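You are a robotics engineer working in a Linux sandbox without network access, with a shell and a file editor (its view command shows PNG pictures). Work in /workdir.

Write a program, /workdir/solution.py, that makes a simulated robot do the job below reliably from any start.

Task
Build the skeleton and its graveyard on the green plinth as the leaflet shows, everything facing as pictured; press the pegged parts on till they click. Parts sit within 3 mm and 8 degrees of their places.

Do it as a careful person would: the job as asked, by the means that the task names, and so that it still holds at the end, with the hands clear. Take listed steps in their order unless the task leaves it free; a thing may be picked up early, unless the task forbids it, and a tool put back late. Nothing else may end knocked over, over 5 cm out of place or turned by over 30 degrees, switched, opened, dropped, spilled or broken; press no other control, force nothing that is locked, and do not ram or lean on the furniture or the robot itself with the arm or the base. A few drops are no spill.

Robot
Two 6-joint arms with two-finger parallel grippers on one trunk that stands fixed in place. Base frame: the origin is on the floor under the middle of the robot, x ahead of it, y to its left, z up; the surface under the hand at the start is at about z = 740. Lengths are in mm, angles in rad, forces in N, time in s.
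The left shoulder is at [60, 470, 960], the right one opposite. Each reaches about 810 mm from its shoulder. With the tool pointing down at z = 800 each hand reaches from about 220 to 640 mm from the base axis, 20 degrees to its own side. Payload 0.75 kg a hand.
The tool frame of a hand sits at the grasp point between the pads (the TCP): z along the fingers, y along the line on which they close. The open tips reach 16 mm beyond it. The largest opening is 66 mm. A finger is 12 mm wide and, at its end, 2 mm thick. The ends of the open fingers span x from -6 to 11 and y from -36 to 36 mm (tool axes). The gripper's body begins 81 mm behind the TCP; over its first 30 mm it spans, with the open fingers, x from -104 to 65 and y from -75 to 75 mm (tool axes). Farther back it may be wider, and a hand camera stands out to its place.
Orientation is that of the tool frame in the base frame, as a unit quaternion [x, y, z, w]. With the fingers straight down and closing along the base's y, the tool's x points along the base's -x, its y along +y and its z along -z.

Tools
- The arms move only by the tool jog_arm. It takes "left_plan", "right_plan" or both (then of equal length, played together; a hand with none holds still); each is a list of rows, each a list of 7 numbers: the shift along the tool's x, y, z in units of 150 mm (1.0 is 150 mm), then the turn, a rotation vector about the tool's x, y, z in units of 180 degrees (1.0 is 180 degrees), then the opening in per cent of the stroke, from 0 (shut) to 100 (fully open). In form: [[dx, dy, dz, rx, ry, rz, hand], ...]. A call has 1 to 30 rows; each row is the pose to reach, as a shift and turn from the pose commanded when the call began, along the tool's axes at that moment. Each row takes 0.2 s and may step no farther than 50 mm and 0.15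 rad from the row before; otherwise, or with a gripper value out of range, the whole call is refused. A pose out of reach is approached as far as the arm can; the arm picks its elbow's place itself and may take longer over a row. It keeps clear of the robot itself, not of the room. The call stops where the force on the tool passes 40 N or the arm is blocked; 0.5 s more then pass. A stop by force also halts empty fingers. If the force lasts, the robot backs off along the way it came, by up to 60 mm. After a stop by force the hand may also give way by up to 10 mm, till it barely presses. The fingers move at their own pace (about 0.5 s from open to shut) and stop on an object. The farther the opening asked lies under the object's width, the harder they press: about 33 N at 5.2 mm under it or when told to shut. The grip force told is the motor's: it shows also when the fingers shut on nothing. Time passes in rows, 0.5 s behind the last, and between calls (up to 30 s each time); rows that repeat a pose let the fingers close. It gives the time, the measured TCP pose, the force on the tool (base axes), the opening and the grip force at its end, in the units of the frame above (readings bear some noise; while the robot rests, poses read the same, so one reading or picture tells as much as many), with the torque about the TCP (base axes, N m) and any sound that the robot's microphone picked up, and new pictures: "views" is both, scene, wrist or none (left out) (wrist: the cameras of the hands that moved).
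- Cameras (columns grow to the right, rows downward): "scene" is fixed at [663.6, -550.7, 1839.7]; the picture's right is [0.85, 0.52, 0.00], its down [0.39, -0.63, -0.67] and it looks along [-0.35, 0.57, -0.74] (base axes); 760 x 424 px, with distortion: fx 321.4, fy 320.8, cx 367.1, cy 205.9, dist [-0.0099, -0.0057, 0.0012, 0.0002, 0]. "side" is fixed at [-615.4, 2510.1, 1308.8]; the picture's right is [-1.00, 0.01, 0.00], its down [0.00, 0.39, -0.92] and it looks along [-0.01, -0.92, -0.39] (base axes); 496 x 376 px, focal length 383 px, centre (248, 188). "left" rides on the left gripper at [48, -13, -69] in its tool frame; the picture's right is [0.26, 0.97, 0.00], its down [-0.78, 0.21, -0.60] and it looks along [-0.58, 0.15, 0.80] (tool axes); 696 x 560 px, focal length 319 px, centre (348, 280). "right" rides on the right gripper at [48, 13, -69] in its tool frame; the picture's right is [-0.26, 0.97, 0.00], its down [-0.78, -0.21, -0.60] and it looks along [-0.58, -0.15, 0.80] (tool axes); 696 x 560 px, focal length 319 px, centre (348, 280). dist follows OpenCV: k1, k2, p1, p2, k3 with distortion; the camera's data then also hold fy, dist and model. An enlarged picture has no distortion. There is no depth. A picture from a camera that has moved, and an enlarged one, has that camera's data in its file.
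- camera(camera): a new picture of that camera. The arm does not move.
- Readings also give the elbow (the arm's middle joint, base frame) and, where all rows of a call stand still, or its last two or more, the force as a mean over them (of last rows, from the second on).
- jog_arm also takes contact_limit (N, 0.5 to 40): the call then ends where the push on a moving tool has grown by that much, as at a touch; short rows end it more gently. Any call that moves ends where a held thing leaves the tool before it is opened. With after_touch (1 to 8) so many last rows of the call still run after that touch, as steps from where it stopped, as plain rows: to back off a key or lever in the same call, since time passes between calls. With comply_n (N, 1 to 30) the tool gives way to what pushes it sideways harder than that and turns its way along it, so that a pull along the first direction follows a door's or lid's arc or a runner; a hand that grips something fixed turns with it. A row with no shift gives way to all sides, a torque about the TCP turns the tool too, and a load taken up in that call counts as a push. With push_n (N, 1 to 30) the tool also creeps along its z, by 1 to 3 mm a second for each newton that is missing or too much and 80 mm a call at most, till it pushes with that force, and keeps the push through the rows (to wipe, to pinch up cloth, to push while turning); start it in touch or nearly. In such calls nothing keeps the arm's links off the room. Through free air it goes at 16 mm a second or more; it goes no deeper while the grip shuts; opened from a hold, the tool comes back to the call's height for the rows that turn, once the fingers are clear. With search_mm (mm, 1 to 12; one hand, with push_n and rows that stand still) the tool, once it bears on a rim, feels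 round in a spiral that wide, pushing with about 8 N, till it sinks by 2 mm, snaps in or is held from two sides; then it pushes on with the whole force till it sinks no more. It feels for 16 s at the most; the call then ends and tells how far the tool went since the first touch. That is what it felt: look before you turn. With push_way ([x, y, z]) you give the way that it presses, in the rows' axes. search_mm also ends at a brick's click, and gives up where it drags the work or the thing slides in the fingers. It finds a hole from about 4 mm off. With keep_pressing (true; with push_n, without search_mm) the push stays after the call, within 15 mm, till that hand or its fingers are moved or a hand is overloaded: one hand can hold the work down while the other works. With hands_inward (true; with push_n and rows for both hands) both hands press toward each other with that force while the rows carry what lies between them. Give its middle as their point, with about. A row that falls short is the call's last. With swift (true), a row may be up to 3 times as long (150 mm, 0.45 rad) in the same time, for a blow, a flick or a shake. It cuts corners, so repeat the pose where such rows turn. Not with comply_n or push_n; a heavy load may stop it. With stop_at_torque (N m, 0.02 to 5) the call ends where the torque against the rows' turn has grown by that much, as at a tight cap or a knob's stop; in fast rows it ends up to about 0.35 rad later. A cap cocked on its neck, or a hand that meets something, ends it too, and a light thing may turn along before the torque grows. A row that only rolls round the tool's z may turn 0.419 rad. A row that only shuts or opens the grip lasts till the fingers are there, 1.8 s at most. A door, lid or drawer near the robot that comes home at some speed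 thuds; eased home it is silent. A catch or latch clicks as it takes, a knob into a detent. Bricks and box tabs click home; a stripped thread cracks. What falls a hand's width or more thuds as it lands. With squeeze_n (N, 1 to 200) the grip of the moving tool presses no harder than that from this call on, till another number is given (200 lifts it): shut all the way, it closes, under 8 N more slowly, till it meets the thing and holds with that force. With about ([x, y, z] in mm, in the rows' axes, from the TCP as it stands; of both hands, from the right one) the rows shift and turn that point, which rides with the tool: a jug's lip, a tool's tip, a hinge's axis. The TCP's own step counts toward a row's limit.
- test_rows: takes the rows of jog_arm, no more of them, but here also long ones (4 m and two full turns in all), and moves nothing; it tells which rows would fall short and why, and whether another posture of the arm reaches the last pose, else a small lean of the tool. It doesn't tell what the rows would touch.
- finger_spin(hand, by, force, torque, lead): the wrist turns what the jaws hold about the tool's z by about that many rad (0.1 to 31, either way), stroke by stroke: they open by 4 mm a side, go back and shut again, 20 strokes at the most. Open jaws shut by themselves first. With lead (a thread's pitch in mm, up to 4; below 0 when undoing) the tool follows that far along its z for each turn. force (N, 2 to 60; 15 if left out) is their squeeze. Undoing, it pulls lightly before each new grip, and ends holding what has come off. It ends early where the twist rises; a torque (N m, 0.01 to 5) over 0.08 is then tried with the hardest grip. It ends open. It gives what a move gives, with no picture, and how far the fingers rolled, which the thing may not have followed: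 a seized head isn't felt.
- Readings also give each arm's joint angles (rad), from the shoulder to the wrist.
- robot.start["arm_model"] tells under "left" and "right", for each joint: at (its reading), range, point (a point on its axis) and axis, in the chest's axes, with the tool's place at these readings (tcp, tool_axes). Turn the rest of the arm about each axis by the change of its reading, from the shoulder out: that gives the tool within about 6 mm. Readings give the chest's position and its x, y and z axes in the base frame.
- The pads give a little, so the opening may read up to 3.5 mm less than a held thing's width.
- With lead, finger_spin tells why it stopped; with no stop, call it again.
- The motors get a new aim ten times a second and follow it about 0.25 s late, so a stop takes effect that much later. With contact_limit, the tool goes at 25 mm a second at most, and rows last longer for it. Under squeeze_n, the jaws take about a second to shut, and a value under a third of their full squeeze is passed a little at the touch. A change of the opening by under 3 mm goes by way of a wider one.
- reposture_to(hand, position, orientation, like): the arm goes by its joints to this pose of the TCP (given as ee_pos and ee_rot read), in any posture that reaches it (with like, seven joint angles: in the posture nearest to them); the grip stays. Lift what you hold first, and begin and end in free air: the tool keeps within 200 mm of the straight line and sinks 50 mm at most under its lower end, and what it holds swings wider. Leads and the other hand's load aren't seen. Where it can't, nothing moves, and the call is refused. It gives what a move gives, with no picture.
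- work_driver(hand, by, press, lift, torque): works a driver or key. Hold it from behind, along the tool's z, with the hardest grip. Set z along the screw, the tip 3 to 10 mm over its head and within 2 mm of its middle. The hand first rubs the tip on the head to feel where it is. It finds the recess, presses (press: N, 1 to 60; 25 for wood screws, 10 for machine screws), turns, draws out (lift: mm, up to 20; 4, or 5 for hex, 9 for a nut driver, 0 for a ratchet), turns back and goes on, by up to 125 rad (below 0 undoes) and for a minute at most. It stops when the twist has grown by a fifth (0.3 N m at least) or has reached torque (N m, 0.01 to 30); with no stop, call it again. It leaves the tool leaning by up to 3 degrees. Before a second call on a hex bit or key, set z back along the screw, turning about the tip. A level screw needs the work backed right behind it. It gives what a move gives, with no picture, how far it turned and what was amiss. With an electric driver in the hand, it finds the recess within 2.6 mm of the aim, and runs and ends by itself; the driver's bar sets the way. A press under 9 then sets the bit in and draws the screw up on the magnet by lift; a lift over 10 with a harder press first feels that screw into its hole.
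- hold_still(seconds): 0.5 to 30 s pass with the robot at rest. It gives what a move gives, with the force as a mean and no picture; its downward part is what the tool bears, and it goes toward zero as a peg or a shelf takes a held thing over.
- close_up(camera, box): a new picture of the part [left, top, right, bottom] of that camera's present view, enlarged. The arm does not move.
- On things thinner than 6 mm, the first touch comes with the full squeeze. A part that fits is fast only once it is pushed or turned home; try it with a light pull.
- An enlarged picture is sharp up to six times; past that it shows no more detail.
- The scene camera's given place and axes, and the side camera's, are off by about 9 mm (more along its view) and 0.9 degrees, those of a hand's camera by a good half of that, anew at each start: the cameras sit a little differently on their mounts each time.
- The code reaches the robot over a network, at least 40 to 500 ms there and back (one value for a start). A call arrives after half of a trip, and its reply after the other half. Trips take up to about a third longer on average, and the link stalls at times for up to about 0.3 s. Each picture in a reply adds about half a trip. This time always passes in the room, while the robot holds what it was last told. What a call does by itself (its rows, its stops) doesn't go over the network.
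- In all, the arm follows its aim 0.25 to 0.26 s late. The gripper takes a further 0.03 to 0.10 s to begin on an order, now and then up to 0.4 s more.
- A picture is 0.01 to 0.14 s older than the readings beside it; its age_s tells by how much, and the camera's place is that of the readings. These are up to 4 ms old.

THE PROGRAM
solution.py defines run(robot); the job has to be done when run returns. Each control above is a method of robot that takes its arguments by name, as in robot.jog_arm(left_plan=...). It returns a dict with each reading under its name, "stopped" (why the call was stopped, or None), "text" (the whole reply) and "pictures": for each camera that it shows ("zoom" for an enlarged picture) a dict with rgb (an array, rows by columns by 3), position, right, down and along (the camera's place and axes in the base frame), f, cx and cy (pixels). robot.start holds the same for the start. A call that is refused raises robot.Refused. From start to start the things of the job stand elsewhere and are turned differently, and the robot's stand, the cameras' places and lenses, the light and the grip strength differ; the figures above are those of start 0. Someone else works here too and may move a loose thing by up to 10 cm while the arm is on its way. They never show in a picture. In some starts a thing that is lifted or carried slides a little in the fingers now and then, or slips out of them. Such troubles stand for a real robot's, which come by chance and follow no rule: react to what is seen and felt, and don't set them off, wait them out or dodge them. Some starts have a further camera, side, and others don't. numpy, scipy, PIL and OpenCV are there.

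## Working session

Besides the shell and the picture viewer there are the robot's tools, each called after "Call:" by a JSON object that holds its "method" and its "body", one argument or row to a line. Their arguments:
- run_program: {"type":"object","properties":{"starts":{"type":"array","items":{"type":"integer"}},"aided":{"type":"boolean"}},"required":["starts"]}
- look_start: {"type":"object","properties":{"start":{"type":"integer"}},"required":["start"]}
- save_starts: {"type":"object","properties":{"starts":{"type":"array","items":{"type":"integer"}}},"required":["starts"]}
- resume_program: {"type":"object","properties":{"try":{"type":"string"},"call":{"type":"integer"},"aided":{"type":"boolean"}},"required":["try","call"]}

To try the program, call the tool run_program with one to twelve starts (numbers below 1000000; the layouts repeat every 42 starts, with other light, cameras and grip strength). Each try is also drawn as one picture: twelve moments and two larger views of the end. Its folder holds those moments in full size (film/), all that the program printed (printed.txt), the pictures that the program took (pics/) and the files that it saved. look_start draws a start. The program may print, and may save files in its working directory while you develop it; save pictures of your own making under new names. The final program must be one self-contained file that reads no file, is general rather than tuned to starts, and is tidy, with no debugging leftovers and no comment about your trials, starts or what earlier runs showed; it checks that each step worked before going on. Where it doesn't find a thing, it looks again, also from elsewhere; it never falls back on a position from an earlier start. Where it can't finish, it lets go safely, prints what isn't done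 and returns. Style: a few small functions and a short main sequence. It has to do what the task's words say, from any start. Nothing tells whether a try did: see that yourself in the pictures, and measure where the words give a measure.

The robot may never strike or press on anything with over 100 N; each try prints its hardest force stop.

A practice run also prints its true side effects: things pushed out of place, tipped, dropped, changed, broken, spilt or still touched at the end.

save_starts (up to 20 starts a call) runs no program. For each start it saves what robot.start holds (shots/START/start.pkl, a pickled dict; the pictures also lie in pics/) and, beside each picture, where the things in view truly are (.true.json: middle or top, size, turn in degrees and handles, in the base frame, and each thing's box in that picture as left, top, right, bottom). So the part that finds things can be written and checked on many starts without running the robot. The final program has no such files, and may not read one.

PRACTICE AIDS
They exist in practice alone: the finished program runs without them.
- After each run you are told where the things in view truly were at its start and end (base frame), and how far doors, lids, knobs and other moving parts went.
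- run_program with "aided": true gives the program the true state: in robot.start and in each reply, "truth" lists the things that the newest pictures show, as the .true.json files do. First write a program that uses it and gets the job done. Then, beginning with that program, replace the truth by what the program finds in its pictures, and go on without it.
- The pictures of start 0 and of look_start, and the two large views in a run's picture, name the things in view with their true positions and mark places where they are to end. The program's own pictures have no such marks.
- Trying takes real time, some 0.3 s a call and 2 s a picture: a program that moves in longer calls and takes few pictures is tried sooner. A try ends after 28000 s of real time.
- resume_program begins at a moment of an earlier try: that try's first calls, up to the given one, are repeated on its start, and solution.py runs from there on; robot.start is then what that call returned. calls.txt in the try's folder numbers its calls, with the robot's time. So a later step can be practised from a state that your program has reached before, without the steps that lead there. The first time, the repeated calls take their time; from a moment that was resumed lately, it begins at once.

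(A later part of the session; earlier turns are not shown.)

```bash
cd /workdir; cat src/b_models.py src/c_vision.py
```

```text
# ---------------------------------------------------------------- the kit

PLINTH = Shape([np.r_[box(190, 114, 0, 13), box(174, 130, 0, 13)], box(71, 49, 13, 16.5, (0, 19)),
                box(68.1, 46.1, 16, 53, (0, 19)), peg(10, 53, 61, (0, 26)), peg(8, 13, 20, (-66, -6))],
               [*mirrored(rim(24.2, 6.3, 13, (66, 42)), rim(24.1, 6.2, 13, (66, -52)), rim(6.2, 10.2, 53, (15, 5))),
                ring(6.4, 13, (66, -6))], step=2.5)
TAB = box(23, 5, -9, 0)
SHAPES = dict(
    gravestone=Shape([plate([(19, 0), (19, 38.4), (16.1, 45.8), (7.7, 52)], 8), peg(5.3, 52, 58), TAB]),
    cross=Shape([box(30, 8, 0, 6.4), box(10.7, 8, 6.4, 63), box(38, 8, 38.8, 49.3),
                 apply(pose((0, 0, 44), X * np.pi / 2), drum(12, 12, -2.5, 2.5)), TAB]),
    fence=Shape([box(48, 6, 0, 5), box(48, 6, 22, 26), TAB,
                 *[plate([(2, 5), (2, 31), (0.2, 36)], 6, (x, 0)) for x in range(-20, 21, 10)]]),
    candle=Shape([drum(5.9, 5.9, -9, 32), ball((0, 0, 38.5), (2.9, 2.9, 6.5))]),
    hat=Shape([drum(19, 19, 0, 2), drum(12.2, 13.4, 2, 26), drum(12.8, 12.8, 2, 7.7)]),
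    leg=Shape([bone((0, 5.8, 5.3)), bone((2, 5.9, 4.2), (34, 9, 3.9)), bone((34.3, 9.6, 5.3)), bone((38, 4.6, 4.4)),
               bone((36.2, 4, 3.8), (40.3, -30, 3.3)), bone((40.5, -29.7, 4.2)), bone((40.7, -35.6, 4.3), (55.4, -36.6, 3.5)), box(9, 5, -8, 2)]),
    arm=Shape([bone((0, 6, 5.3)), bone((2, 5.9, 4.1), (12, 4.9, 4)), bone((12.9, 4.2, 4.6)), bone((13, 3, 3.4), (15.9, -30, 3.2)),
               bone((15.5, -30.3, 4)), bone((16, -29.9, 3.6), (42, -21.5, 2.9)), bone((42, -21.3, 4.1)), box(9, 5, -8, 2),
               *[bone((43.5, -20.5, 1.5), (x, z, 1.4)) for x, z in ((45.4, -11.2), (52.3, -14), (54.2, -18.5), (53.1, -22.9))]]),
    backbone=Shape([*[disc((9.9, 9.9), 3.7 + k * 7.5, 2.6) for k in range(4)], peg(8, 29, 36), drum(6.9, 6.9, 0, 28)]),
    pelvis=Shape([block(20, 18.3, 0, 17, r=3), peg(8, 17, 24),
                  *mirrored(ball((18.4, 0, 16.4), (7.8, 4.9, 10.8)), np.r_[ball((17.1, 0, 8.6), 3.6), ball((7.9, 0, 5.1), (4, 7.8, 4.8))])]),
    ribcage=Shape([drum(9.5, 9.5, 0, 44), peg(8, 44, 51), *mirrored(box(15, 15, 28.3, 41.8, (34, 0))),
                   *[rod((0, s * 11, 40.3), (u * 23.9, 0, 39.2), 3.1) for s in (1, -1) for u in (1, -1)],
                   *spun(rod((0, 13.5, 12.9), (0, 12.5, 38.6), 2.8), 2), disc((19.2, 14.2), 13.8, 2.2), disc((22.9, 16.3), 20.6, 2.2),
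                   disc((23.4, 16.5), 28, 2.2), disc((20.7, 14.7), 33.4, 2.2)], mirrored(rim(6.7, 8.7, 41.8, (34, 0)))),
    skull=Shape([drum(9.5, 9.5, 0, 25), ball((0, 0.4, 41), (19.5, 24.3, 19.6)), np.r_[drum(4.5, 4.5, 59, 64.4, n=12), ring(3.2, 66, n=12)],
                 *mirrored(rod((13.5, -19.3, 35.7), (2, -22.3, 35.2), 2.7), rod((15, -19, 23.3), (17.6, -4, 24.2), 2.5),
                           rod((14.2, -5.9, 20), (13, -7.9, 5), 2.3), rod((12.8, -7.9, 3.9), (3, -21.7, 3.1), 2.7)), ball((0, -16.7, 12.6), (10.7, 9.8, 11.2))]),
    raven=Shape([drum(8, 8, 0, 6.8), ball((-1.1, 0, 16.6), (13.3, 7.7, 6.9), 45), ball((-6.9, 0, 28.9), 5.5),
                 rod((-11.9, 0, 28.8), (-18.9, 0, 28.3), 2, 0.4), rod((6.2, 0, 12.2), (15.6, 0, 9.1), 4.2, 2.1)]),
    pumpkin=Shape([*spun(ball((7.6, 0, 11.3), (9.2, 9.3, 11.2)), 8), drum(2.3, 2, 22, 29),
                   *mirrored(plate([(3.1, 13), (0.1, 18.2)], 8, (5.9, -12.5))), plate([(9.1, 9), (5.7, 5.5)], 8, (0, -12.5))]))


# ---------------------------------------------------------------- pictures

def camera_pose(picture):
    T = pose(picture['position'])
    T[:3, :3] = Rotation.from_matrix(np.c_[picture['right'], picture['down'], picture['along']]).as_matrix()
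    return T


class View:
    """A picture, the camera's pose in the base frame, and the pixels that the fingers leave free."""

    def __init__(self, picture, camera):
        self.rgb, self.camera = picture['rgb'], camera
        self.f, self.centre = picture['f'], np.array([picture['cx'], picture['cy']]) - 0.5
        self.image = cv2.GaussianBlur(np.sqrt(self.rgb.astype('f') / 255 + 0.01), (0, 0), 0.7)
        self.free = np.zeros(self.rgb.shape[:2], np.uint8)
        self.free[3:-3, 3:-3] = 1
        self.maps = {}

    def project(self, points):
        """Pixels of points given in the camera's frame."""
        return self.centre + self.f * points[..., :2] / np.maximum(points[..., 2:], 1)

    def pixel(self, points):
        return self.project(apply(inv(self.camera), points))

    def ground(self, pixels, z):
        """Where the rays through the pixels meet the height z."""
        rays = np.c_[(np.reshape(pixels, (-1, 2)) - self.centre) / self.f, np.ones(np.size(pixels) // 2)]
        rays = rays @ self.camera[:3, :3].T
        return self.camera[:3, 3] + rays * (z - self.camera[2, 3]) / np.minimum(rays[:, 2:], -0.01)

    def at(self, table, pixels, *more):
        u, v = np.moveaxis(np.clip(np.rint(pixels), 0, np.array(self.free.shape[::-1]) - 1).astype(int), -1, 0)
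        return table[(v, u, *more)]

    def cover(self, solids, T, margin=4):
        """Marks what the solids (at T in the camera's frame) hide."""
        for V in solids:
            outline = cv2.convexHull(np.int32(self.project(apply(T, V))))
            cv2.fillConvexPoly(self.free, outline, 0)
            cv2.polylines(self.free, [outline], True, 0, 2 * margin)

    def edge_map(self, spread):
        """For 8 directions, how surely an edge of that direction lies within the spread of each pixel."""
        if spread not in self.maps:
            dx, dy = (cv2.Sobel(self.image, -1, i, 1 - i, scale=1 / 8) for i in (1, 0))
            xx, xy, yy = (dx * dx).sum(2), (dx * dy).sum(2), (dy * dy).sum(2)
            strength, angle, layers = (xx + yy) / (xx + yy + 0.015 ** 2), np.arctan2(2 * xy, xx - yy), []
            for k in range(8):
                layer = strength * np.maximum(np.cos(angle - k * np.pi / 4), 0) ** 2
                layer = cv2.GaussianBlur(cv2.dilate(layer, np.ones((spread, spread))), (0, 0), spread / 2)
                layers.append(np.where(self.free, layer, 0.2))
            self.maps[spread] = np.dstack(layers)
        return self.maps[spread]

    def nearest_edges(self, pixels, normals, reach):
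        """The likeliest edge along each normal: its distance and how clear it is."""
        steps, rows = np.arange(-reach - 2, reach + 3), np.arange(len(pixels))
        line = pixels[:, None] + normals[:, None] * steps[:, None]
        aside = (normals[:, ::-1] * [1, -1])[:, None]
        colours = sum(cv2.remap(self.image, (line + k * aside).astype('f'), None, cv2.INTER_LINEAR,
                                borderMode=cv2.BORDER_REPLICATE) for k in (-1.5, 0, 1.5))
        slope = norm(colours[:, 2:] - colours[:, :-2], axis=2) / 6
        mid = slope[:, 1:-1]
        peaks = (mid >= slope[:, :-2]) & (mid >= slope[:, 2:]) & (self.at(self.free, line[:, 2:-2]) > 0)
        j = (peaks * mid / (mid + 0.03) * np.exp(-(steps[2:-2] / reach) ** 2)).argmax(1)
        a, b, c = slope[rows, j], slope[rows, j + 1], slope[rows, j + 2]
        distance = steps[j + 2] + np.clip((a - c) / 2 / np.minimum(a - 2 * b + c, -1e-9), -0.5, 0.5)
        return distance, peaks[rows, j] * b * b / (b * b + 0.012 ** 2)


class Fit:
    """A shape's pose in the base frame, the share of its edges found (score), and the information on the pose."""

    def __init__(self, T, score=0.0, information=None, length=0.0):
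        self.T, self.score, self.information, self.length = T, score, information, length


def outline(view, shape, T, others=()):
    """The visible edge points of the shape at T: index, pixel, normal in the picture and length in pixels."""
    eye, seen = view.camera[:3, 3], inv(view.camera) @ T
    i = shape.visible(apply(inv(T), eye))
    for other, place in others:
        i = i[~other.hides(apply(inv(place) @ T, shape.points[i]), apply(inv(place), eye), 0.5)]
    pixels = view.project(apply(seen, shape.points[i]))
    way = view.project(apply(seen, shape.points[i] + shape.tangents[i] * shape.lengths[i, None] / 10)) - pixels + 1e-9
    return i, pixels, unit(way)[:, ::-1] * [1, -1], np.minimum(10 * norm(way, axis=1), 6)


def refine(view, shape, T, spread, others=(), reaches=(8, 5, 3, 3), prior=None):
    """Moves the shape till its edges lie on those in the picture; spread says how firmly the prior holds it."""
    prior = T if prior is None else prior
    hold = np.diag(np.array(spread, float) ** -2) if np.ndim(spread) == 1 else spread
    for reach in reaches:
        i, pixels, normals, length = outline(view, shape, T, others)
        free = view.at(view.free, pixels) > 0
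        if free.sum() < 8:
            return Fit(T)
        points, pixels, normals, length = shape.points[i[free]], pixels[free], normals[free], length[free]
        distance, clear = view.nearest_edges(pixels, normals, reach)
        edges = pixels + normals * distance[:, None]
        for scale in np.maximum(0.6, reach * np.array([0.5, 0.3, 0.2, 0.15])):
            seen = inv(view.camera) @ T
            P = apply(seen, points)
            miss = ((edges - view.project(P)) * normals).sum(1)
            pull = view.f / P[:, 2:] * np.c_[normals, -(normals * P[:, :2]).sum(1) / P[:, 2]] @ seen[:3, :3]
            J = np.c_[pull, np.cross(points, pull)]
            weight = clear * length / 30 / (scale + miss ** 2 / scale) ** 2
            information = J.T @ (J * weight[:, None])
            step = np.linalg.solve(information + hold, J.T @ (weight * miss) - hold @ twist(inv(prior) @ T))
            T = T @ pose(step[:3], step[3:])
    found = (clear * length / (1 + miss ** 2)).sum()
    fit = Fit(T, found / length.sum(), information, found)
    fit.dev = dict(i=i[free], tgt=edges, n=normals, w=clear * length / 6, e=miss)  # DEV
    return fit


def grid(radius, step, axes=(X, Y)):
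    line = np.arange(-round(radius / step), round(radius / step) + 1) * step
    return np.stack(np.meshgrid(*[line] * len(axes)), -1).reshape(-1, len(axes)) @ np.array(axes)


def search(view, shape, guesses, radius, spread, others=(), axes=(X, Y), keep=4, blur=3):
    """Tries each guessed pose at all shifts within the radius, refines the best few and ranks them."""
    edges, ranked = view.edge_map(blur), []
    shifts = grid(radius, blur * norm(guesses[0][:3, 3] - view.camera[:3, 3]) / view.f, axes)
    for T in guesses:
        i, _, normals, length = outline(view, shape, T, others)
        if len(i):
            some = np.searchsorted(np.cumsum(length), np.linspace(0, length.sum(), 90, endpoint=False))
            way = np.rint(np.arctan2(normals[some, 1], normals[some, 0]) * 8 / np.pi).astype(int) % 8
            scores = view.at(edges, view.pixel(apply(T, shape.points[i[some]]) + shifts[:, None]), way).mean(1)
            for _ in range(-(-keep // len(guesses))):
                best = shifts[scores.argmax()]
                ranked.append((scores.max(), pose(best) @ T))
                scores[norm(shifts - best, axis=1) < radius / 3] = 0
    ranked.sort(key=lambda item: -item[0])
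    reaches = (3 * blur, 2 * blur, 4, 3, 3)
    fits = [refine(view, shape, T, spread, others, reaches) for _, T in ranked[:keep]]
    return sorted(fits, key=lambda fit: -fit.score) or [Fit(guesses[0])]
```

```bash
cd /workdir; cat src/d_arm.py
```

```text
# ---------------------------------------------------------------- the arms

UPPER_ARM, FOREARM, HAND = 305.9, 300.0, 199.7
SHOULDER = {'left': np.array([60, 470, 960.0]), 'right': np.array([60, -470, 960.0])}
FLANGE = pose(X * HAND, Y * np.pi / 2)
STIFFNESS = np.array([43, 265, 227, 10.4, 37.1, 10.4]) * 1000  # N mm / rad
DEAD_BAND = rad([0.25, 0.66, 0.46, 0.12, 0.08, 0.3])
OPEN = 66.0


def joint_frames(side, q):
    steps = zip((SHOULDER[side], 0 * X, UPPER_ARM * X, FOREARM * X, 0 * X, 0 * X), (Z, Y, Y, X, Y, X), q)
    T, frames = np.eye(4), []
    for shift, axis, angle in steps:
        T = T @ pose(shift, axis * angle)
        frames.append((T[:3, 3], T[:3, :3] @ axis))
    return frames, T @ FLANGE


def forward(side, q):
    return joint_frames(side, q)[1]


def joints(side, T):
    """The joint angles for a tool pose, elbow up; beyond reach, those of the stretched arm."""
    d = T[:3, 3] - HAND * T[:3, 2] - SHOULDER[side]
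    span, waist, rise = norm(d), np.arctan2(d[1], d[0]), np.arctan2(d[2], norm(d[:2]))
    up = rise + np.arccos(min(1, (span ** 2 + UPPER_ARM ** 2 - FOREARM ** 2) / (2 * span * UPPER_ARM)))
    fore = rise - np.arccos(min(1, (span ** 2 - UPPER_ARM ** 2 + FOREARM ** 2) / (2 * span * FOREARM)))
    M = (pose(turn=Y * fore) @ pose(turn=-Z * waist) @ T @ inv(FLANGE))[:3, :3]
    return np.array([waist, -up, up - fore, np.arctan2(M[1, 0], -M[2, 0]), np.arccos(np.clip(M[0, 0], -1, 1)),
                     np.arctan2(M[0, 1], M[0, 2])])


def stride(side, a, b, shift, turn):
    """How many steps of that size the tool needs between two postures."""
    poses = [forward(side, a + (b - a) * s) for s in np.linspace(0, 1, 2 if abs(b - a).max() < 0.2 else 9)]
    steps = np.array([twist(inv(P) @ Q) for P, Q in zip(poses, poses[1:])])
    return len(steps) * max(norm(steps[:, :3], axis=1).max() / shift, norm(steps[:, 3:], axis=1).max() / turn)


def eased(steps):
    """Shares of a way of so many steps that start and end gently."""
    share = np.cumsum([0.5] + [1.0] * int(np.ceil(steps - 1)) + [0.5, 0.25, 0.1])
    return share / share[-1]


class Calibration:
    """A Kalman filter for the joints' errors, the cameras' mounts and the plinth's place."""

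    def __init__(self):
        arm = np.r_[rad([2, 2, 2, 3, 3, 3]), rad([1, 0.5, 0.5, 0.7, 0.7, 0.3]), rad([0.7, 0.5]), [4] * 3, [0.008] * 3]
        self.x, self.P = np.zeros(43), np.diag(np.r_[arm, arm, 0, 0, 0] ** 2)
        self.first = {'left': 0, 'right': 20}

    def errors(self, side, q, x=None):
        """True joint angles less those read: offsets, errors of scale, and sag."""
        e = (self.x if x is None else x)[self.first[side]:]
        middle = np.array([-0.8 * np.sign(SHOULDER[side][1]), -0.9, 1.2, 0, 1.3, 0])
        reach = np.cos(q[1]) + np.cos(q[1] + q[2]) - 1.5
        return e[:6] + e[6:12] * (q - middle) + np.r_[0, e[12:14] * reach, 0, 0, 0]

    def mount(self, side, x=None):
        e = (self.x if x is None else x)[self.first[side] + 14:]
        return pose(e[:3], e[3:6])

    def camera(self, side, q, nominal, x=None):
        return forward(side, q + self.errors(side, q, x)) @ self.mount(side, x) @ nominal

    def plinth(self, x=None):
        e = (self.x if x is None else x)[40:]
        return flat(e[0], e[1], TABLE, e[2])

    def plinth_moved(self, T, spread=(40, 40, 0.2)):
        self.x[40:], self.P[40:], self.P[:, 40:] = (T[0, 3], T[1, 3], heading(T)), 0, 0
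        self.P[40:, 40:] = np.diag(np.square(spread))

    def update(self, miss, noise, gate=40):
        """Corrects the state so that miss(state) gets small; refuses what does not fit the rest."""
        x = self.x
        for _ in range(3):
            r = miss(x)
            H = np.array([(miss(x + 1e-5 * e) - r) / 1e-5 for e in np.eye(len(x))]).T
            r = r + H @ (self.x - x)
            S = H @ self.P @ H.T + noise
            gain = self.P @ H.T @ inv(S)
            x = self.x - gain @ r
        self.surprise = r @ inv(S) @ r
        if self.surprise < gate:
            self.x, self.P = x, self.P - gain @ S @ gain.T
        return self.surprise < gate


def finger_solids(width):
    blade = np.array([[x, y, z] for z, xs, ys in ((16, (-2.0, 7.9), (0, 1.1)), (-38, (-22.7, 17.8), (5.85, 27.6)))
                      for x in xs for y in ys])
    root = np.r_[blade[4:], [[-29, 8, -58], [-29, 31, -58]], ring(11, 7, (20, -54))[:, [0, 2, 1]],
                 ring(11, 31, (20, -54))[:, [0, 2, 1]]]
    return [(V + Y * width / 2) * [1, s, 1] for V in (blade, root) for s in (1, -1)]


def hand_points(width):
    """Points all over the fingers and the body of the hand, in the tool's frame."""
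    body = [box(169, 156, -160, -81, (-19.5, 0)), box(46, 70, -81, -52, (52, 0))]
    return np.r_[Shape(finger_solids(width), step=4).points, Shape(body, step=15).points]


OPEN_HAND = hand_points(OPEN)


class Arm:
    def __init__(self, robot, side, calibration):
        self.robot, self.side, self.calibration = robot, side, calibration
        self.read(robot.start)
        self.command, self.bias, self.opening = self.q, np.zeros(6), OPEN
        self.nominal = inv(forward(side, self.q)) @ camera_pose(robot.start['pictures'][side])
        self.blank = View(robot.start['pictures'][side], None)

    def read(self, reply):
        T = pose(reply[self.side + '_ee_pos'])
        T[:3, :3] = Rotation.from_quat(reply[self.side + '_ee_rot']).as_matrix()
        self.reply, self.q = reply, joints(self.side, T)
        self.width, self.force = reply[self.side + '_width'], np.array(reply[self.side + '_contact_force'])

    @property
    def tool(self):
        """Where the tool truly is."""
        return self.truly(self.q)

    def truly(self, q):
        return forward(self.side, q + self.calibration.errors(self.side, q))

    def aim(self, T):
        """The joint readings at which the tool truly is at T."""
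        q = joints(self.side, T)
        return q - self.calibration.errors(self.side, q - self.calibration.errors(self.side, q))

    def play(self, commands, **options):
        """Plays joint commands as rows; returns why they were stopped, if they were."""
        commands = [a + (b - a) * s for a, b in zip([self.command] + commands, commands)
                    for s in np.linspace(0, 1, max(1, int(np.ceil(stride(self.side, a, b, 47, 0.14)))) + 1)[1:]]
        for k in range(0, len(commands), 30):
            back = inv(forward(self.side, self.command))
            rows = [[*(twist(back @ forward(self.side, q)) / np.repeat([150, np.pi], 3)).tolist(),
                     100 * self.opening / OPEN] for q in commands[k:k + 30]]
            self.read(self.robot.jog_arm(**{self.side + '_plan': rows}, **options))
            self.command = commands[k:k + 30][-1]
            if self.reply['stopped']:
                log('STOP', self.reply['stopped'], self.q, self.force)
                self.command = self.q
                return self.reply['stopped']

    def follow(self, path, **options):
        """Goes through joint readings, leading each joint by its friction, and rests at the last."""
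        commands, lead, last = [], np.zeros(6), self.q
        for q in path:
            lead = np.where(abs(q - last) > 2e-4, np.sign(q - last), lead)
            commands.append(q + self.bias + lead * DEAD_BAND)
            last = q
        moved = abs(path[-1] - path[max(-4, -len(path))]) > rad(0.1)
        stopped = self.play(commands + commands[-1:] * 2 + [last + self.bias], **options)
        if not stopped:
            self.bias = self.bias + np.where(moved, 0.7, 0.4) * np.clip(last - self.q, -0.03, 0.03)
        return stopped

    def line(self, start, end, pace):
        """Joint readings on the straight way between two tool poses."""
        turn = twist(inv(start) @ end)[3:]
        shift = end[:3, 3] - start[:3, 3]
        return [self.aim(pose(shift * s) @ start @ pose(turn=turn * s)) for s in eased(max(norm(shift) / pace, norm(turn) / 0.1))]

    def move(self, T, within=None, pace=30.0, **options):
        """Goes straight to T, and corrects till the tool is within so many mm of it."""
        stopped = self.follow(self.line(self.tool, T, pace), **options)
        for _ in range(4):
            if stopped or not within or norm(self.tool[:3, 3] - T[:3, 3]) < within:
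                break
            stopped = self.follow([self.aim(T)])
        return stopped

    def above(self, T, floor):
        """T raised till all of the hand is above the floor, and drawn in as far as the reach asks."""
        T = raised(T, max(0, floor - apply(T, OPEN_HAND)[:, 2].min()))
        while joints(self.side, T)[2] < 0.45:
            T = pose(2 * unit((SHOULDER[self.side] - T[:3, 3] + HAND * T[:3, 2]) * [1, 1, 0])) @ T
        return T

    def travel(self, T, floor=TABLE + 130, **options):
        """Goes up, across by the joints with the hand above the floor, and down to T."""
        for lift in range(0, 200, 20):
            up, over = self.above(self.tool, floor + lift), self.above(T, floor + lift)
            a, b = self.aim(up), self.aim(over)
            across = [a + (b - a) * s for s in eased(stride(self.side, a, b, 40, 0.12))]
            if all(apply(self.truly(q), OPEN_HAND)[:, 2].min() > floor - 12 for q in across):
                break
        rise, sink = (self.line(P, Q, 30) if abs(P - Q).max() > 0.1 else [] for P, Q in ((self.tool, up), (over, T)))
        return self.follow(rise + across + sink, **options)

    def grip(self, opening, rows=3, **options):
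        self.opening = opening
        return self.play([self.command] * rows, **options)

    @property
    def sight(self):
        """The camera's present view, without a picture."""
        view = copy(self.blank)
        view.camera = self.calibration.camera(self.side, self.q, self.nominal)
        return view

    def look(self, box=None):
        if box is None:
            picture = self.robot.camera(camera=self.side)['pictures'][self.side]
        else:
            picture = self.robot.close_up(camera=self.side, box=[int(b) for b in box])['pictures']['zoom']
        return self.view(picture)

    def view(self, picture):
        q = joints(self.side, camera_pose(picture) @ inv(self.nominal))
        view = View(picture, self.calibration.camera(self.side, q, self.nominal))
        view.q = q
        view.cover(finger_solids(self.width), inv(self.calibration.mount(self.side) @ self.nominal))
        return view
```

```bash
cd /workdir; cat src/e_survey.py src/y_dev.py dev/build.sh dev/logw.py dev/common.py
```

```text
# ---------------------------------------------------------------- finding things

FREE = (15, 15, 15, 0.06, 0.06, 0.1)
TURNS = np.arange(0, 360, 6)


def measure_mount(arm, picture):
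    """Finds how the camera sits on the hand from the outline of the fingers."""
    blades = Shape(finger_solids(arm.width)[:2], step=1)
    blades.sharp[:] = False
    blades.sides[blades.points[:, 2] < -24] = 0
    view = View(picture, arm.nominal)
    fit = search(view, blades, [np.eye(4)], 10, (4, 4, 4, 0.008, 0.008, 0.008), axes=(X, Y, Z), keep=8, blur=7)[0]
    noise = inv(fit.information + np.eye(6) * 1e-6) + np.diag([0.1] * 3 + [0.001] * 3) ** 2 if fit.score > 0.6 else None
    log('mount', arm.side, fit.score, twist(fit.T))
    return noise is not None and arm.calibration.update(lambda x: twist(arm.calibration.mount(arm.side, x) @ fit.T), noise)


def green_patch(view):
    """The middle of the largest green patch on the table, and its area."""
    r, g, b = np.moveaxis(cv2.GaussianBlur(view.image, (0, 0), 1.5), 2, 0)
    count, labels = cv2.connectedComponents(np.uint8((g > 1.02 * r) & (g > 1.12 * b) & (g > 0.3) & (view.free > 0)))
    best = (0, None)
    for k in np.argsort(-np.bincount(labels.ravel())[1:])[:4] + 1:
        points = view.ground(np.argwhere(labels == k)[::5, ::-1], TABLE + 13)
        hull = cv2.convexHull(points[:, :2].astype('f'))
        (x, y), sides, _ = cv2.minAreaRect(hull)
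        if max(sides) < 260 and min(sides) > 70 and x < 680:
            best = max(best, (cv2.contourArea(hull), (x, y)), key=lambda item: item[0])
    return best


def learn_from_plinth(arm, view, fit):
    seen, cal = inv(view.camera) @ fit.T, arm.calibration
    lever = np.eye(6)
    lever[:3, 3:] = np.cross(np.eye(3), inv(seen)[:3, 3])
    noise = inv(fit.information + np.eye(6) * 1e-6) + lever @ np.diag([0.6] * 3 + [0.002] * 3) ** 2 @ lever.T
    ok = cal.update(lambda x: twist(inv(cal.camera(arm.side, view.q, arm.nominal, x) @ seen) @ cal.plinth(x)), noise)
    view.camera = cal.camera(arm.side, view.q, arm.nominal)
    fit.T = view.camera @ seen
    return ok


def tool_looking_at(arm, target, distance, way, roll, row=-0.45):
    """A tool pose whose camera sees the target above the fingers, along that way."""
    ray = unit(apply(arm.nominal, [0, row, 1]) - arm.nominal[:3, 3])
    swing = lambda a, b: pose(turn=unit(np.cross(a, b) + 1e-9) * np.arccos(np.clip(a @ b, -1, 1)))
    R = swing(-Z, way) @ pose(turn=Z * roll) @ DOWN @ swing(ray, Z)
    return pose(target - R[:3, :3] @ (ray * distance + arm.nominal[:3, 3])) @ R


def slack(side, T):
    """How far the nearest joint stays from its limit at this tool pose."""
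    q = joints(side, T)
    return min(q[2] - 0.35, q[1] + 1.95, 2 * (-0.15 - q[1]), 1.6 - abs(q[3]), q[4] - 0.25, 2.2 - q[4], 3.05 - abs(q[5]))


def slanted(azimuth, slope):
    return np.array([np.cos(azimuth) * np.sin(slope), np.sin(azimuth) * np.sin(slope), -np.cos(slope)])


def aloft(T, floor):
    """Whether all of the hand is above the floor, before the leaflet and off the robot's deck."""
    x, y, z = apply(T, OPEN_HAND).T
    return z.min() > floor and (x - 0.55 * (z - TABLE)).max() < 590 and T[0, 3] > 215 and x.min() > 120


def viewpoints(arm, target, distances, slopes, floor):
    """All tried tool poses within reach that look at the target and stay above the floor."""
    away = np.arctan2(*(target - SHOULDER[arm.side])[1::-1])
    poses = [tool_looking_at(arm, target, d, slanted(away + a, s), away + r) for d in distances for s in rad(slopes)
             for a in rad(np.arange(0, 360, 30)) for r in rad(np.arange(-120, 121, 40))]
    return [T for T in poses if slack(arm.side, T) > 0.15 and aloft(T, floor)]


def frame(view, points, margin=12.0):
    """A box of the picture that holds the points."""
    pixels, size = view.pixel(points), np.array(view.free.shape[::-1])
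    half = min(1, max(1 / 6, ((np.ptp(pixels, axis=0) + 2 * margin) / size).max())) * size / 2
    middle = np.clip((pixels.min(0) + pixels.max(0)) / 2, half, size - half)
    return np.r_[middle - half, middle + half]


def close_look(arm, points, margin=12.0):
    return arm.look(frame(arm.sight, points, margin))


def find_plinth(arm, around):
    """Looks for the plinth near a place, turned any way."""
    target = np.r_[around, TABLE + 13]
    poses = viewpoints(arm, target, (330, 400), (15, 30, 45), 900)
    arm.travel(min(poses, key=lambda T: norm(joints(arm.side, T) - arm.q) - T[2, 2] * -2))
    view = arm.look()
    around = green_patch(view)[1] or around
    fit = search(view, PLINTH, [flat(*around, TABLE, yaw) for yaw in rad(TURNS)], 45, FREE, keep=10, blur=5)[0]
    log('plinth', arm.side, around, fit.score, twist(fit.T))
    return view, fit


def calibrate(arm, count=6):
    """Learns the arm's errors from looking at the plinth in postures that differ as much as they can."""
    cal = arm.calibration
    poses = viewpoints(arm, cal.plinth()[:3, 3] + 20 * Z, (250, 330, 430), (10, 25, 40, 55), 870)
    postures, been = np.array([joints(arm.side, T) for T in poses]), [arm.q]
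    for _ in range(count):
        gaps = norm((postures[:, None] - been) * [3, 2, 1.5, 1.5, 1.5, 0.5], axis=2).min(1)
        been.append(postures[gaps.argmax()])
        arm.travel(poses[gaps.argmax()])
        view = close_look(arm, apply(cal.plinth(), PLINTH.corners), 30)
        fit = search(view, PLINTH, [cal.plinth() @ pose(turn=Z * a) for a in rad([-4, 0, 4])], 30, FREE, keep=6, blur=7)[0]
        before = twist(inv(cal.plinth()) @ fit.T)
        ok = fit.score > 0.6 and learn_from_plinth(arm, view, fit)
        log('calibrate', arm.side, fit.score, ok, cal.surprise, before[:3], np.degrees(before[3:]), 'reached', twist(inv(poses[gaps.argmax()]) @ arm.tool)[:3])


def overview(arm):
    """Pictures of the arm's half of the table."""
    s, views = np.sign(SHOULDER[arm.side][1]), []
    for x, y in ((290, 80), (490, 100), (490, 370), (290, 380)):
        target = np.array([x, y * s, TABLE])
        away = np.arctan2(*(target - SHOULDER[arm.side])[1::-1])
        poses = (tool_looking_at(arm, target, 400, slanted(away, slope), 0, -0.5) for slope in rad([0, 10, 20, 30]))
        arm.travel(next(T for T in poses if slack(arm.side, T) > 0.15))
        views.append(arm.look())
    return views


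_out = open('out.txt', 'w')
np.set_printoptions(precision=2, suppress=True, linewidth=220)


def log(*a):
    print(*[round(float(x), 2) if isinstance(x, (float, np.floating)) else x for x in a], file=_out, flush=True)
#!/bin/bash
# usage: build.sh main.py
cd /workdir; cat src/[a-y]_*.py dev/logw.py dev/common.py $1 > solution.py; python -m py_compile solution.py && rm -rf __pycache__ && wc -l solution.py
import pickle as _pk, cv2 as _cv2, time as _time
class Logged:
    """Development wrapper: records every call and reply."""
    def __init__(s,robot):
        s._r=robot; s.start=robot.start; s.Refused=robot.Refused; s._f=open('log.pkl','wb'); s.n=0; s._put('start',{},robot.start)
    def _put(s,name,kw,r):
        q=dict(r); q['pictures']={c:{**p,'rgb':_cv2.imencode('.jpg',p['rgb'],[_cv2.IMWRITE_JPEG_QUALITY,97,_cv2.IMWRITE_JPEG_SAMPLING_FACTOR,_cv2.IMWRITE_JPEG_SAMPLING_FACTOR_444])[1]} for c,p in r.get('pictures',{}).items()}
        _pk.dump((name,kw,q),s._f); s._f.flush()
    def note(s,what,**kw):
        _pk.dump(('note',dict(what=what,**kw),{}),s._f); s._f.flush()
    def __getattr__(s,name):
        def call(**kw):
            r=getattr(s._r,name)(**kw); s.n+=1; s._put(name,kw,r); return r
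        return call

def park(arm):
    s = np.sign(SHOULDER[arm.side][1])
    arm.travel(flat(330, 400 * s, 1030) @ DOWN)

def begin(robot):
    cal = Calibration()
    L, R = (Arm(robot, side, cal) for side in ('left', 'right'))
    for arm in (L, R):
        measure_mount(arm, robot.start['pictures'][arm.side])
    park(R)
    robot.note('survey')
    views = overview(L) + overview(R)
    area, around = max((green_patch(v) for v in views), key=lambda i: i[0])
    view, fit = find_plinth(R, around)
    cal.plinth_moved(fit.T)
    log(learn_from_plinth(R, view, fit), cal.surprise)
    calibrate(R)
    park(R)
    view, fit = find_plinth(L, cal.plinth()[:2, 3])
    log(learn_from_plinth(L, view, fit), cal.surprise)
    calibrate(L)
    park(L)
    robot.note('cal', x=cal.x, P=cal.P)
    return cal, L, R

def things(reply):
    t = reply['truth']
    return t['things'] if isinstance(t, dict) else t

def true_pose(t):
    return flat(*t['centre'][:2], t['foot_top_z'][0], rad(t['yaw']))

NAMES = {'gravestone': 'gravestone', 'grave cross': 'cross', 'picket fence': 'fence', 'toy candle': 'candle', 'top hat': 'hat', 'leg bone': 'leg',
         'arm bone': 'arm', 'backbone': 'backbone', 'pelvis': 'pelvis', 'ribcage': 'ribcage', 'grinning skull': 'skull', 'raven': 'raven', 'grinning pumpkin': 'pumpkin'}
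ORIGIN = dict(gravestone=flat(0, 0, 9), cross=flat(0, 0, 9), fence=flat(0, 0, 9), candle=flat(0, 0, 9), leg=flat(-26.7, 0, 40), arm=flat(-24, 0, 36.5) @ pose(turn=Y * rad(4)), skull=flat(0, 2, 0))

def true_parts(robot, cal):
    th = list(things(robot.start))
    fix = pose(cal.plinth()[:3,3] - true_pose(th[0])[:3,3])
    return [(NAMES[t['name']], fix @ true_pose(t) @ ORIGIN.get(NAMES[t['name']], np.eye(4))) for t in th if t['name'] in NAMES]
```

```bash
cd /workdir; cat dev/m3.py dev/m4.py dev/lib.py dev/fitm.py dev/show.py dev/rect.py dev/f3.py
```

```text
GRIPS = dict(gravestone=((0, 0, 44), 0, 8), cross=((0, 0, 50), 0, 8), fence=((0, 0, 32), 0, 6), candle=((0, 0, 30), 0, 12), pumpkin=((0, 0, 19), 90, 34),
             raven=((-1, 0, 19), 0, 16), pelvis=((0, 0, 19), 0, 18), backbone=((0, 0, 26), 0, 20), ribcage=((0, 0, 36), 0, 33), skull=((0, 0, 46), 90, 39),
             hat=((0, 0, 21), 0, 26), leg=((4, 0, 18), 0, 8), arm=((4, 0, 17.5), 0, 8))

def locate(arm, shape, T, radius=8):
    view = close_look(arm, apply(T, shape.corners), 25)
    fit = search(view, shape, [T], radius, (3, 3, 2, .015, .015, .04), keep=3, blur=5)[0]
    log('  locate', fit.score, twist(inv(T) @ fit.T) * [1, 1, 1, 57, 57, 57])
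    return fit.T

def run(robot):
    robot = Logged(robot)
    cal, L, R = begin(robot)
    parts = true_parts(robot, cal)
    parts.append(('hat', flat(207.5, -290, 740)))
    parts.sort(key=lambda p: p[1][1, 3])
    done = set()
    for name, T in parts:
        if name in done or name == 'arm' and T[1, 3] < 70: continue
        done.add(name)
        arm, other = (L, R) if T[1, 3] > 0 else (R, L)
        s = 1 if arm is L else -1
        at, yaw, width = GRIPS[name]
        G = max((flat(*at, rad(yaw + a)) @ DOWN for a in (0, 180)), key=lambda G: -abs(joints(arm.side, T @ G)[5]))
        if name == 'hat': G = flat(*at, 0) @ DOWN
        if T[0, 3] < 240:
            G = min((G @ pose(turn=Y * rad(a)) for a in (-25, 25)), key=lambda G: (T @ G)[0, 2])
        log(name, joints(arm.side, T @ G))
        robot.note('pick', name=name, T=T, G=G)
        arm.opening = min(OPEN, width + 22)
        arm.travel(T @ G @ pose(-Z * 60))
        T = locate(arm, SHAPES[name], T)
        arm.move(T @ G @ pose(-Z * 15), 1.5)
        T = locate(arm, SHAPES[name], T, 4)
        arm.move(T @ G, 1)
        log('  at', twist(inv(T @ G) @ arm.tool)[:3])
        arm.grip(0, 4); home = arm.tool
        log('  width', arm.width, width, arm.reply[arm.side + '_grip_force'])
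        H = inv(arm.tool) @ T
        arm.move(raised(home, 25), pace=6)
        robot.note('own', name=name, H=H)
        arm.look([174, 100, 522, 380])
        spot = np.array([400, 20 * s, 930.])
        for k, (yaw, tilt) in enumerate(((0, 0), (45, 0), (90, 0), (180, 0), (90, 55))):
            P = pose(spot) @ pose(turn=X * rad(-s * tilt)) @ pose(turn=Z * rad(-s * (yaw - 20))) @ DOWN
            arm.travel(P)
            held = arm.tool @ H
            mid = apply(held, (SHAPES[name].corners.min(0) + SHAPES[name].corners.max(0)) / 2)
            if k in (0, 4):
                other.travel(tool_looking_at(other, mid, 190, slanted(s * rad(70), rad(88)), s * rad(70), row=-0.4))
            robot.note('held', name=name, T=held, hand=arm.tool, width=arm.width)
            close_look(other, ball(mid, np.ptp(SHAPES[name].corners, axis=0).max() / 2 + 12), 2)
        robot.note('own', name=name, H=H)
        arm.look([174, 100, 522, 380])
        park(other)
        arm.travel(raised(home, 25)); arm.move(raised(home, 12), 0.7)
        arm.move(home, pace=2); log('  back', twist(inv(home) @ arm.tool)[:3], arm.force)
        arm.grip(min(OPEN, width + 22), 3)
        arm.move(home @ pose(-Z * 50), pace=15)
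        park(arm)
import re
def run(robot):
    robot = Logged(robot)
    cal = Calibration(); L, R = (Arm(robot, side, cal) for side in ('left', 'right'))
    park(L)
    R.travel(flat(360, -150, 900) @ DOWN)
    rng = np.random.default_rng(0); out = []
    back = inv(forward('right', R.command))
    for k in range(260):
        tilt = 0 if k < 60 else rng.uniform(0, 45)
        z = rng.choice([752, 760, 775, 800, 830, 860, 890])
        y = rng.uniform(-420, -60)
        R.opening = rng.choice([20, 66])
        a = rng.uniform(0, 6.28)
        T = pose((340, y, z), np.array([np.cos(a), np.sin(a), 0]) * rad(tilt)) @ pose(turn=Z * rng.uniform(-2.2, 3.14)) @ DOWN
        if slack('right', T) < 0.05 or slack('right', pose(-X * 150) @ T) < 0.0: continue
        xs = np.r_[340, 310, np.arange(290, 290 - 28 * 6, -6)]
        rows = [[*(twist(back @ pose(X * (x - 340)) @ T) / np.repeat([150, np.pi], 3)).tolist(), 100 * R.opening / OPEN] for x in xs]
        try: r = robot.test_rows(right_plan=rows)
        except robot.Refused as e: log(e); continue
        m = re.search(r'\(row (\d+): ([^;]*); short by ([\d.]+)', r['text'])
        if k < 3: log(r)
        if m: out.append((pose(X * (xs[int(m[1]) - 1] - 340)) @ T, m[2], float(m[3]), R.opening))
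        else: out.append((pose(X * (xs[-1] - 340)) @ T, 'free', 0, R.opening))
    robot.note('probe', out=out)
    R.opening = OPEN
    for k in range(3):
        T = forward('right', R.q)
        want = pose([3. * k, 0, 0]) @ T
        r = robot.reposture_to(hand='right', position=want[:3, 3].tolist(), orientation=Rotation.from_matrix(want[:3, :3]).as_quat().tolist())
        R.read(r); R.command = joints('right', want)
        log('reposture', np.degrees(R.q - R.command), r['clock'], [l for l in r['text'].split('\n') if not l.startswith(('left', 'right', 'chest'))])
        for P in (flat(450, -350, 950), flat(300, -100, 850), flat(360, -150, 900)):
            R.bias[:] = 0; R.travel(P @ DOWN); log('   ', np.degrees(R.q - R.command))
import sys,pickle,json,glob,os
sys.path.insert(0,'/workdir/dev')
from rl import load
from mont import mont
for _f in sorted(glob.glob('/workdir/src/[a-x]_*.py')): exec(compile(open(_f).read(),_f,'exec'))
np.set_printoptions(precision=2,suppress=True,linewidth=220)
def log(*a): print(*[round(float(x), 2) if isinstance(x, (float, np.floating)) else x for x in a])
def draw(im,view,shape,T,col=(255,0,255),k=1,org=(0,0),others=()):
    i=outline(view,shape,T,others)[0]; d=shape.tangents[i]*shape.lengths[i,None]*.3
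    for a,b in zip(view.pixel(apply(T,shape.points[i]-d))-org,view.pixel(apply(T,shape.points[i]+d))-org):
        if np.abs(np.r_[a,b]).max()<5000: cv2.line(im,tuple(np.int32(((a+.5)*k-.5)*16)),tuple(np.int32(((b+.5)*k-.5)*16)),col,1,cv2.LINE_AA,4)
    return im
def crop(view,shape,T,size=340,pad=1.25,lines=True,others=(),col=(255,0,255)):
    p=view.pixel(apply(T,shape.corners)); c=(p.min(0)+p.max(0))/2; h=max(np.ptp(p,axis=0).max()*pad/2,10); org=c-h; k=size/2/h
    im=cv2.warpAffine(view.rgb[...,::-1],np.array([[k,0,(.5-org[0])*k-.5],[0,k,(.5-org[1])*k-.5]]),(size,size),flags=cv2.INTER_CUBIC)
    return draw(im,view,shape,T,col,k,org,others) if lines else im
class Dummy:
    def __init__(s,start): s.start=start
def replay(run):
    """Arms with the final calibration of a logged run, and its pictures as (note, side, view)."""
    Lg=load(run); cal=Calibration(); arms={s:Arm(Dummy(Lg[0][2]),s,cal) for s in('left','right')}
    for n,kw,r in Lg:
        if n=='note' and kw['what']=='cal': cal.x,cal.P=kw['x'],kw['P']
    out=[]; note=None
    for n,kw,r in Lg:
        if n=='note': note=kw
        elif 'left_ee_pos' in r:
            for a in arms.values(): a.read(r)
        if n in('camera','close_up') and kw['camera'] in arms:
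            a=arms[kw['camera']]; v=a.view(r['pictures'].get('zoom') or r['pictures'][kw['camera']]); v.note=note; v.side=a.side; v.tool=a.tool; v.width=a.width; out.append(v); note=None
    return Lg,cal,arms,out
def ortho(views,z=TABLE,k=1.2,xr=(140,680),yr=(-640,640)):
    xs=np.arange(xr[1],xr[0],-1/k); ys=np.arange(yr[1],yr[0],-1/k)
    P=np.stack(np.broadcast_arrays(xs[:,None],ys[None],z),-1); best=np.zeros(P.shape[:2]); im=np.zeros(P.shape,np.uint8)
    for v in views:
        px=v.pixel(P); d=v.camera[:3,3]-P; q=(d[...,2]/norm(d,axis=2))*v.at(v.free,px)
        c=cv2.remap(v.rgb[...,::-1],px.astype('f'),None,cv2.INTER_LINEAR); m=q>best; im[m]=c[m]; best[m]=q[m]
    return im
def canon(v,T,centre,half,size=400,grid_=True):
    """Re-projects the picture to look straight at the part, part's z upward (or its y, from above)."""
    c=apply(T,centre); eye=v.camera[:3,3]; z=unit(c-eye); up=T[:3,2] if abs(z@T[:3,2])<.97 else T[:3,1]
    x=unit(np.cross(z,up)); y=np.cross(z,x); C=pose(eye); C[:3,:3]=np.c_[x,y,z]; f=size/2/half*norm(c-eye)
    K=lambda f,c:np.array([[f,0,c[0]],[0,f,c[1]],[0,0,1]])
    H=K(f,(size/2-.5,)*2)@C[:3,:3].T@v.camera[:3,:3]@inv(K(v.f,v.centre))
    w=View(dict(rgb=cv2.warpPerspective(v.rgb,H,(size,size),flags=cv2.INTER_CUBIC),f=f,cx=size/2,cy=size/2),C)
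    w.free=cv2.warpPerspective(v.free,H,(size,size),flags=cv2.INTER_NEAREST)
    d=-z@T[:3,:3]; w.label='az%.0f el%.0f'%(np.degrees(np.arctan2(d[1],d[0])),np.degrees(np.arcsin(d[2])))
    return w
def bgr(v,gamma=1,label=None):
    im=((v.rgb[...,::-1]/255.)**gamma*255).astype('u1').copy()
    cv2.putText(im,label or getattr(v,'label',''),(4,14),0,.45,(255,0,255),1); return im
from show import *
import re
def parse(src):
    """numbers written ~12.5 are free; ~a=12.5 names one and ~a reuses it"""
    names={}; vals=[]
    def sub(m):
        nm,val=m.group(1),m.group(2)
        if val is None: return f'p[{names[nm]}]'
        vals.append(float(val))
        if nm: names[nm]=len(vals)-1
        return f'p[{len(vals)-1}]'
    code=re.sub(r'~(?:([a-z]\w*)=?)?(-?\d+\.?\d*)?',sub,src); return code,np.array(vals)
def build(code,p):
    m=eval('('+code+')',{**globals(),'p':p}); return m if isinstance(m,tuple) else (m,[])
def bundle(src,views,Ts,reaches=(8,6,4,3,3,2),sig=(2.5,2.5,2.5,.015,.015,.015),psig=1.,step=1.,others=None):
    code,p=parse(src); p0=p.copy(); Ts=list(Ts); T0=list(Ts); sig=np.array(sig,float)
    verts=lambda m:np.concatenate([*m[0],*m[1]])
    for it,reach in enumerate(reaches):
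        m=build(code,p); sh=Shape(*m,step=step); V0=verts(m)
        dV=np.stack([(verts(build(code,p+1e-5*e))-V0)/1e-5 for e in np.eye(len(p))],-1)
        A=np.eye(len(p))/psig**2; b=(p0-p)/psig**2; sc=[]
        for k,v in enumerate(views):
            oth=others[k] if others else ()
            if it==0:
                f=search(v,sh,[Ts[k]],5,sig,oth,axes=v.camera[:3,:2].T,keep=2,blur=5)[0]; Ts[k]=T0[k]=f.T
            f=refine(v,sh,Ts[k],sig,oth,(reach,),T0[k]); Ts[k]=T=f.T; sc.append(f.score)
            if f.information is None: continue
            o=f.dev; i=o['i']; n=o['n']; S=inv(v.camera)@T; Pc=apply(S,sh.points[i]); e=((o['tgt']-v.project(Pc))*n).sum(1)
            g=v.f/Pc[:,2:]*np.c_[n,-(n*Pc[:,:2]).sum(1)/Pc[:,2]]@S[:3,:3]
            Jp=np.c_[g,np.cross(sh.points[i],g)]
            Jq=np.einsum('ni,nik->nk',g,dV[sh.idx[i,0]]*(1-sh.t[i,:,None])+dV[sh.idx[i,1]]*sh.t[i,:,None])
            s_=max(.8,reach*.5); W=o['w']/(1+(e/s_)**2)**2/s_**2*.2; Wp=np.diag(1/sig**2)
            Hpp=Jp.T@(Jp*W[:,None])+Wp; Hpq=Jp.T@(Jq*W[:,None]); K=np.linalg.solve(Hpp,Hpq)
            A+=Jq.T@(Jq*W[:,None])-Hpq.T@K; b+=Jq.T@(W*e)-K.T@(Jp.T@(W*e)-Wp@twist(inv(T0[k])@T))
        p=p+np.linalg.solve(A,b)
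    k=iter(p); out=re.sub(r'~([a-z]\w*=)?(-?\d+\.?\d*)',lambda m:'~'+(m.group(1) or '')+'%.1f'%next(k),src)
    return out,Shape(*build(code,p),step=step),Ts,sc
def fitpart(name,src,origin,use=None,show=(0,1,2,3),gamma=1,files=('parts0.pkl',),k=5.5,**kw):
    raw=getviews(name,files); raw=[v for i,v in enumerate(raw) if use is None or i in use]
    half=max(raw[0].size)*.62+6; size=int(2*half*k)
    views=[canon(v,v.T,[0,0,v.size[2]/2],half,size) for v in raw]
    for v in views: v.free[:4]=v.free[-4:]=v.free[:,:4]=v.free[:,-4:]=0
    out,sh,Ts,sc=bundle(src,views,[v.T@origin for v in raw],**kw)
    print(name,np.array(sc),'\n',out,'\n offset',np.mean([twist(inv(v.T)@T) for v,T in zip(raw,Ts)],0),'bbox',sh.corners.min(0),sh.corners.max(0))
    return [draw(cv2.resize(bgr(views[i],gamma),(380,380),interpolation=cv2.INTER_CUBIC),views[i],sh,Ts[i],k=380/size) for i in show]
from lib import *
def getviews(name,files=('parts0.pkl',)):
    out=[]
    for f in files:
        for d in pickle.load(open(f,'rb')).get(name,[]):
            v=View(d,d['camera']); v.free=d['free']; v.T=d['T']; v.size=d['size']; out.append(v)
    return out
if __name__=='__main__':
    ims=[]
    for name in sys.argv[2:]:
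        for v in getviews(name): ims.append(bgr(canon(v,v.T,[0,0,v.size[2]/2],max(v.size)*.66,380),float(sys.argv[1])))
    mont(ims,cols=4,flip=False)
from show import *
def rect(v,T,plane,off,w,h,k,gamma=1,z0=-2):
    xs=(np.arange(int(w*k))+.5)/k-w/2; zs=(h+z0)-(np.arange(int(h*k))+.5)/k
    A,B=np.meshgrid(xs,zs); O=np.full_like(A,off)
    P={'xz':(A,O,B),'yz':(O,A,B),'xy':(A,B,O)}[plane]
    im=cv2.remap(bgr(v,gamma,' '),v.pixel(apply(T,np.stack(P,-1))).astype('f'),None,cv2.INTER_CUBIC); g=im.copy()
    for x in range(-100,101,5):
        u=int(round((x+w/2)*k)); cv2.line(g,(u,0),(u,9999),(0,255,255) if x%10 else (0,0,255),1)
        u2=int(round((h+z0-x)*k)); cv2.line(g,(0,u2),(9999,u2),(0,255,255) if x%10 else (0,0,255),1)
    im=cv2.addWeighted(im,.65,g,.35,0)
    for x in range(-100,101,10):
        cv2.putText(im,str(x),(int((x+w/2)*k)-8,im.shape[0]-3),0,.4,(255,0,255),1); cv2.putText(im,str(x),(1,int((h+z0-x)*k)+4),0,.4,(255,0,255),1)
    return im
if __name__=='__main__':
    L=[('gravestone',3,'xz',-4,1),('grave cross',4,'xz',-4,1),('picket fence',3,'xz',-3,.6),('leg bone',2,'xz',-3,1),('arm bone',3,'xz',-3,1),('toy candle',6,'yz',0,1)]
    mont([rect(getviews(n)[i],getviews(n)[i].T,p,o,76,78,7,g) for n,i,p,o,g in L],cols=3,flip=False)
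from fitm import *
ims=[]
ims+=fitpart('pelvis',"[block(~20,~18.6,0,~h=17,r=3),peg(~8,~h,24),*mirrored(ball((~18.7,0,~16.7),(~7.8,~4.9,~10.2)),np.r_[ball((~17,0,~8.5),~3.5),ball((~8,0,~5),(4,~8,4.8))])]",flat(0,0,0),use=(0,1,3,4,5,6,7),show=(0,2,5,6))
ims+=fitpart('ribcage',"[drum(~r=9,~r,0,~h=44),peg(~8,~h,51),*mirrored(box(~15,~15,~28,~t=42,(~x=34,0))),*[rod((0,s*~11.5,~41),(u*~24,0,~39.5),~3) for s in (1,-1) for u in (1,-1)],*[rod((0,s*~13.5,~13),(0,s*~13,~39),~2.8) for s in (1,-1)],disc((~19,~14.5),~13,~e=2.3),disc((~23,~16),~20,~e),disc((~23.5,~16),~27,~e),disc((~21,~14.5),~34,~e)],mirrored(rim(~6.2,~10.2,~t,(~x,0)))",flat(0,0,0),show=(0,1,2,5))
ims+=fitpart('grinning skull',"[drum(~r=9.5,~r,0,25),ball((0,~0.5,~41),(~19.3,~24,~19.5)),np.r_[drum(~p=4.5,~p,59,~64.7,n=12),ring(~3.2,66,n=12)],*mirrored(rod((~13.5,~-19.5,~36),(~2,~-22.5,~35),~2.6),rod((~15,~-19,~23.5),(~17.5,~-4,~24),~2.6),rod((~14,~-6,~20),(~13,~-8,~5),~2.3),rod((~13,~-8,~4),(~3,~-22,~3),~2.8)),ball((0,~-17,~13),(~10.5,~10,~11))]",flat(0,2,0),show=(0,3,4,6))
ims+=fitpart('raven',"[drum(~r=8,~r,0,~7),ball((~-1,0,~17),(~13,~7,~7),~45),ball((~-6.5,0,~29.3),~5.6),rod((~-12,0,~29),(~-18.5,0,~28.7),~1.9,0.4),rod((~6,0,~12),(~15.5,0,~9),~3.5,~1.7)]",flat(0,0,0),show=(0,1,4,6),gamma=.6)
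mont(ims,cols=4,flip=False)
ims=fitpart('grinning pumpkin',"[*spun(ball((~8,0,~11.5),(~8.8,~8.3,~11.6)),8),drum(~2.4,~1.9,22,29),*mirrored(plate([(~3,~12),(0.1,~18.5)],8,(~6,~-13.3))),plate([(~9,~8),(~5,~3.5)],8,(0,~-13.3))]",flat(0,0,0),show=(0,1,3,7))
mont(ims,cols=4,flip=False,out='/tmp/m1.png')
```

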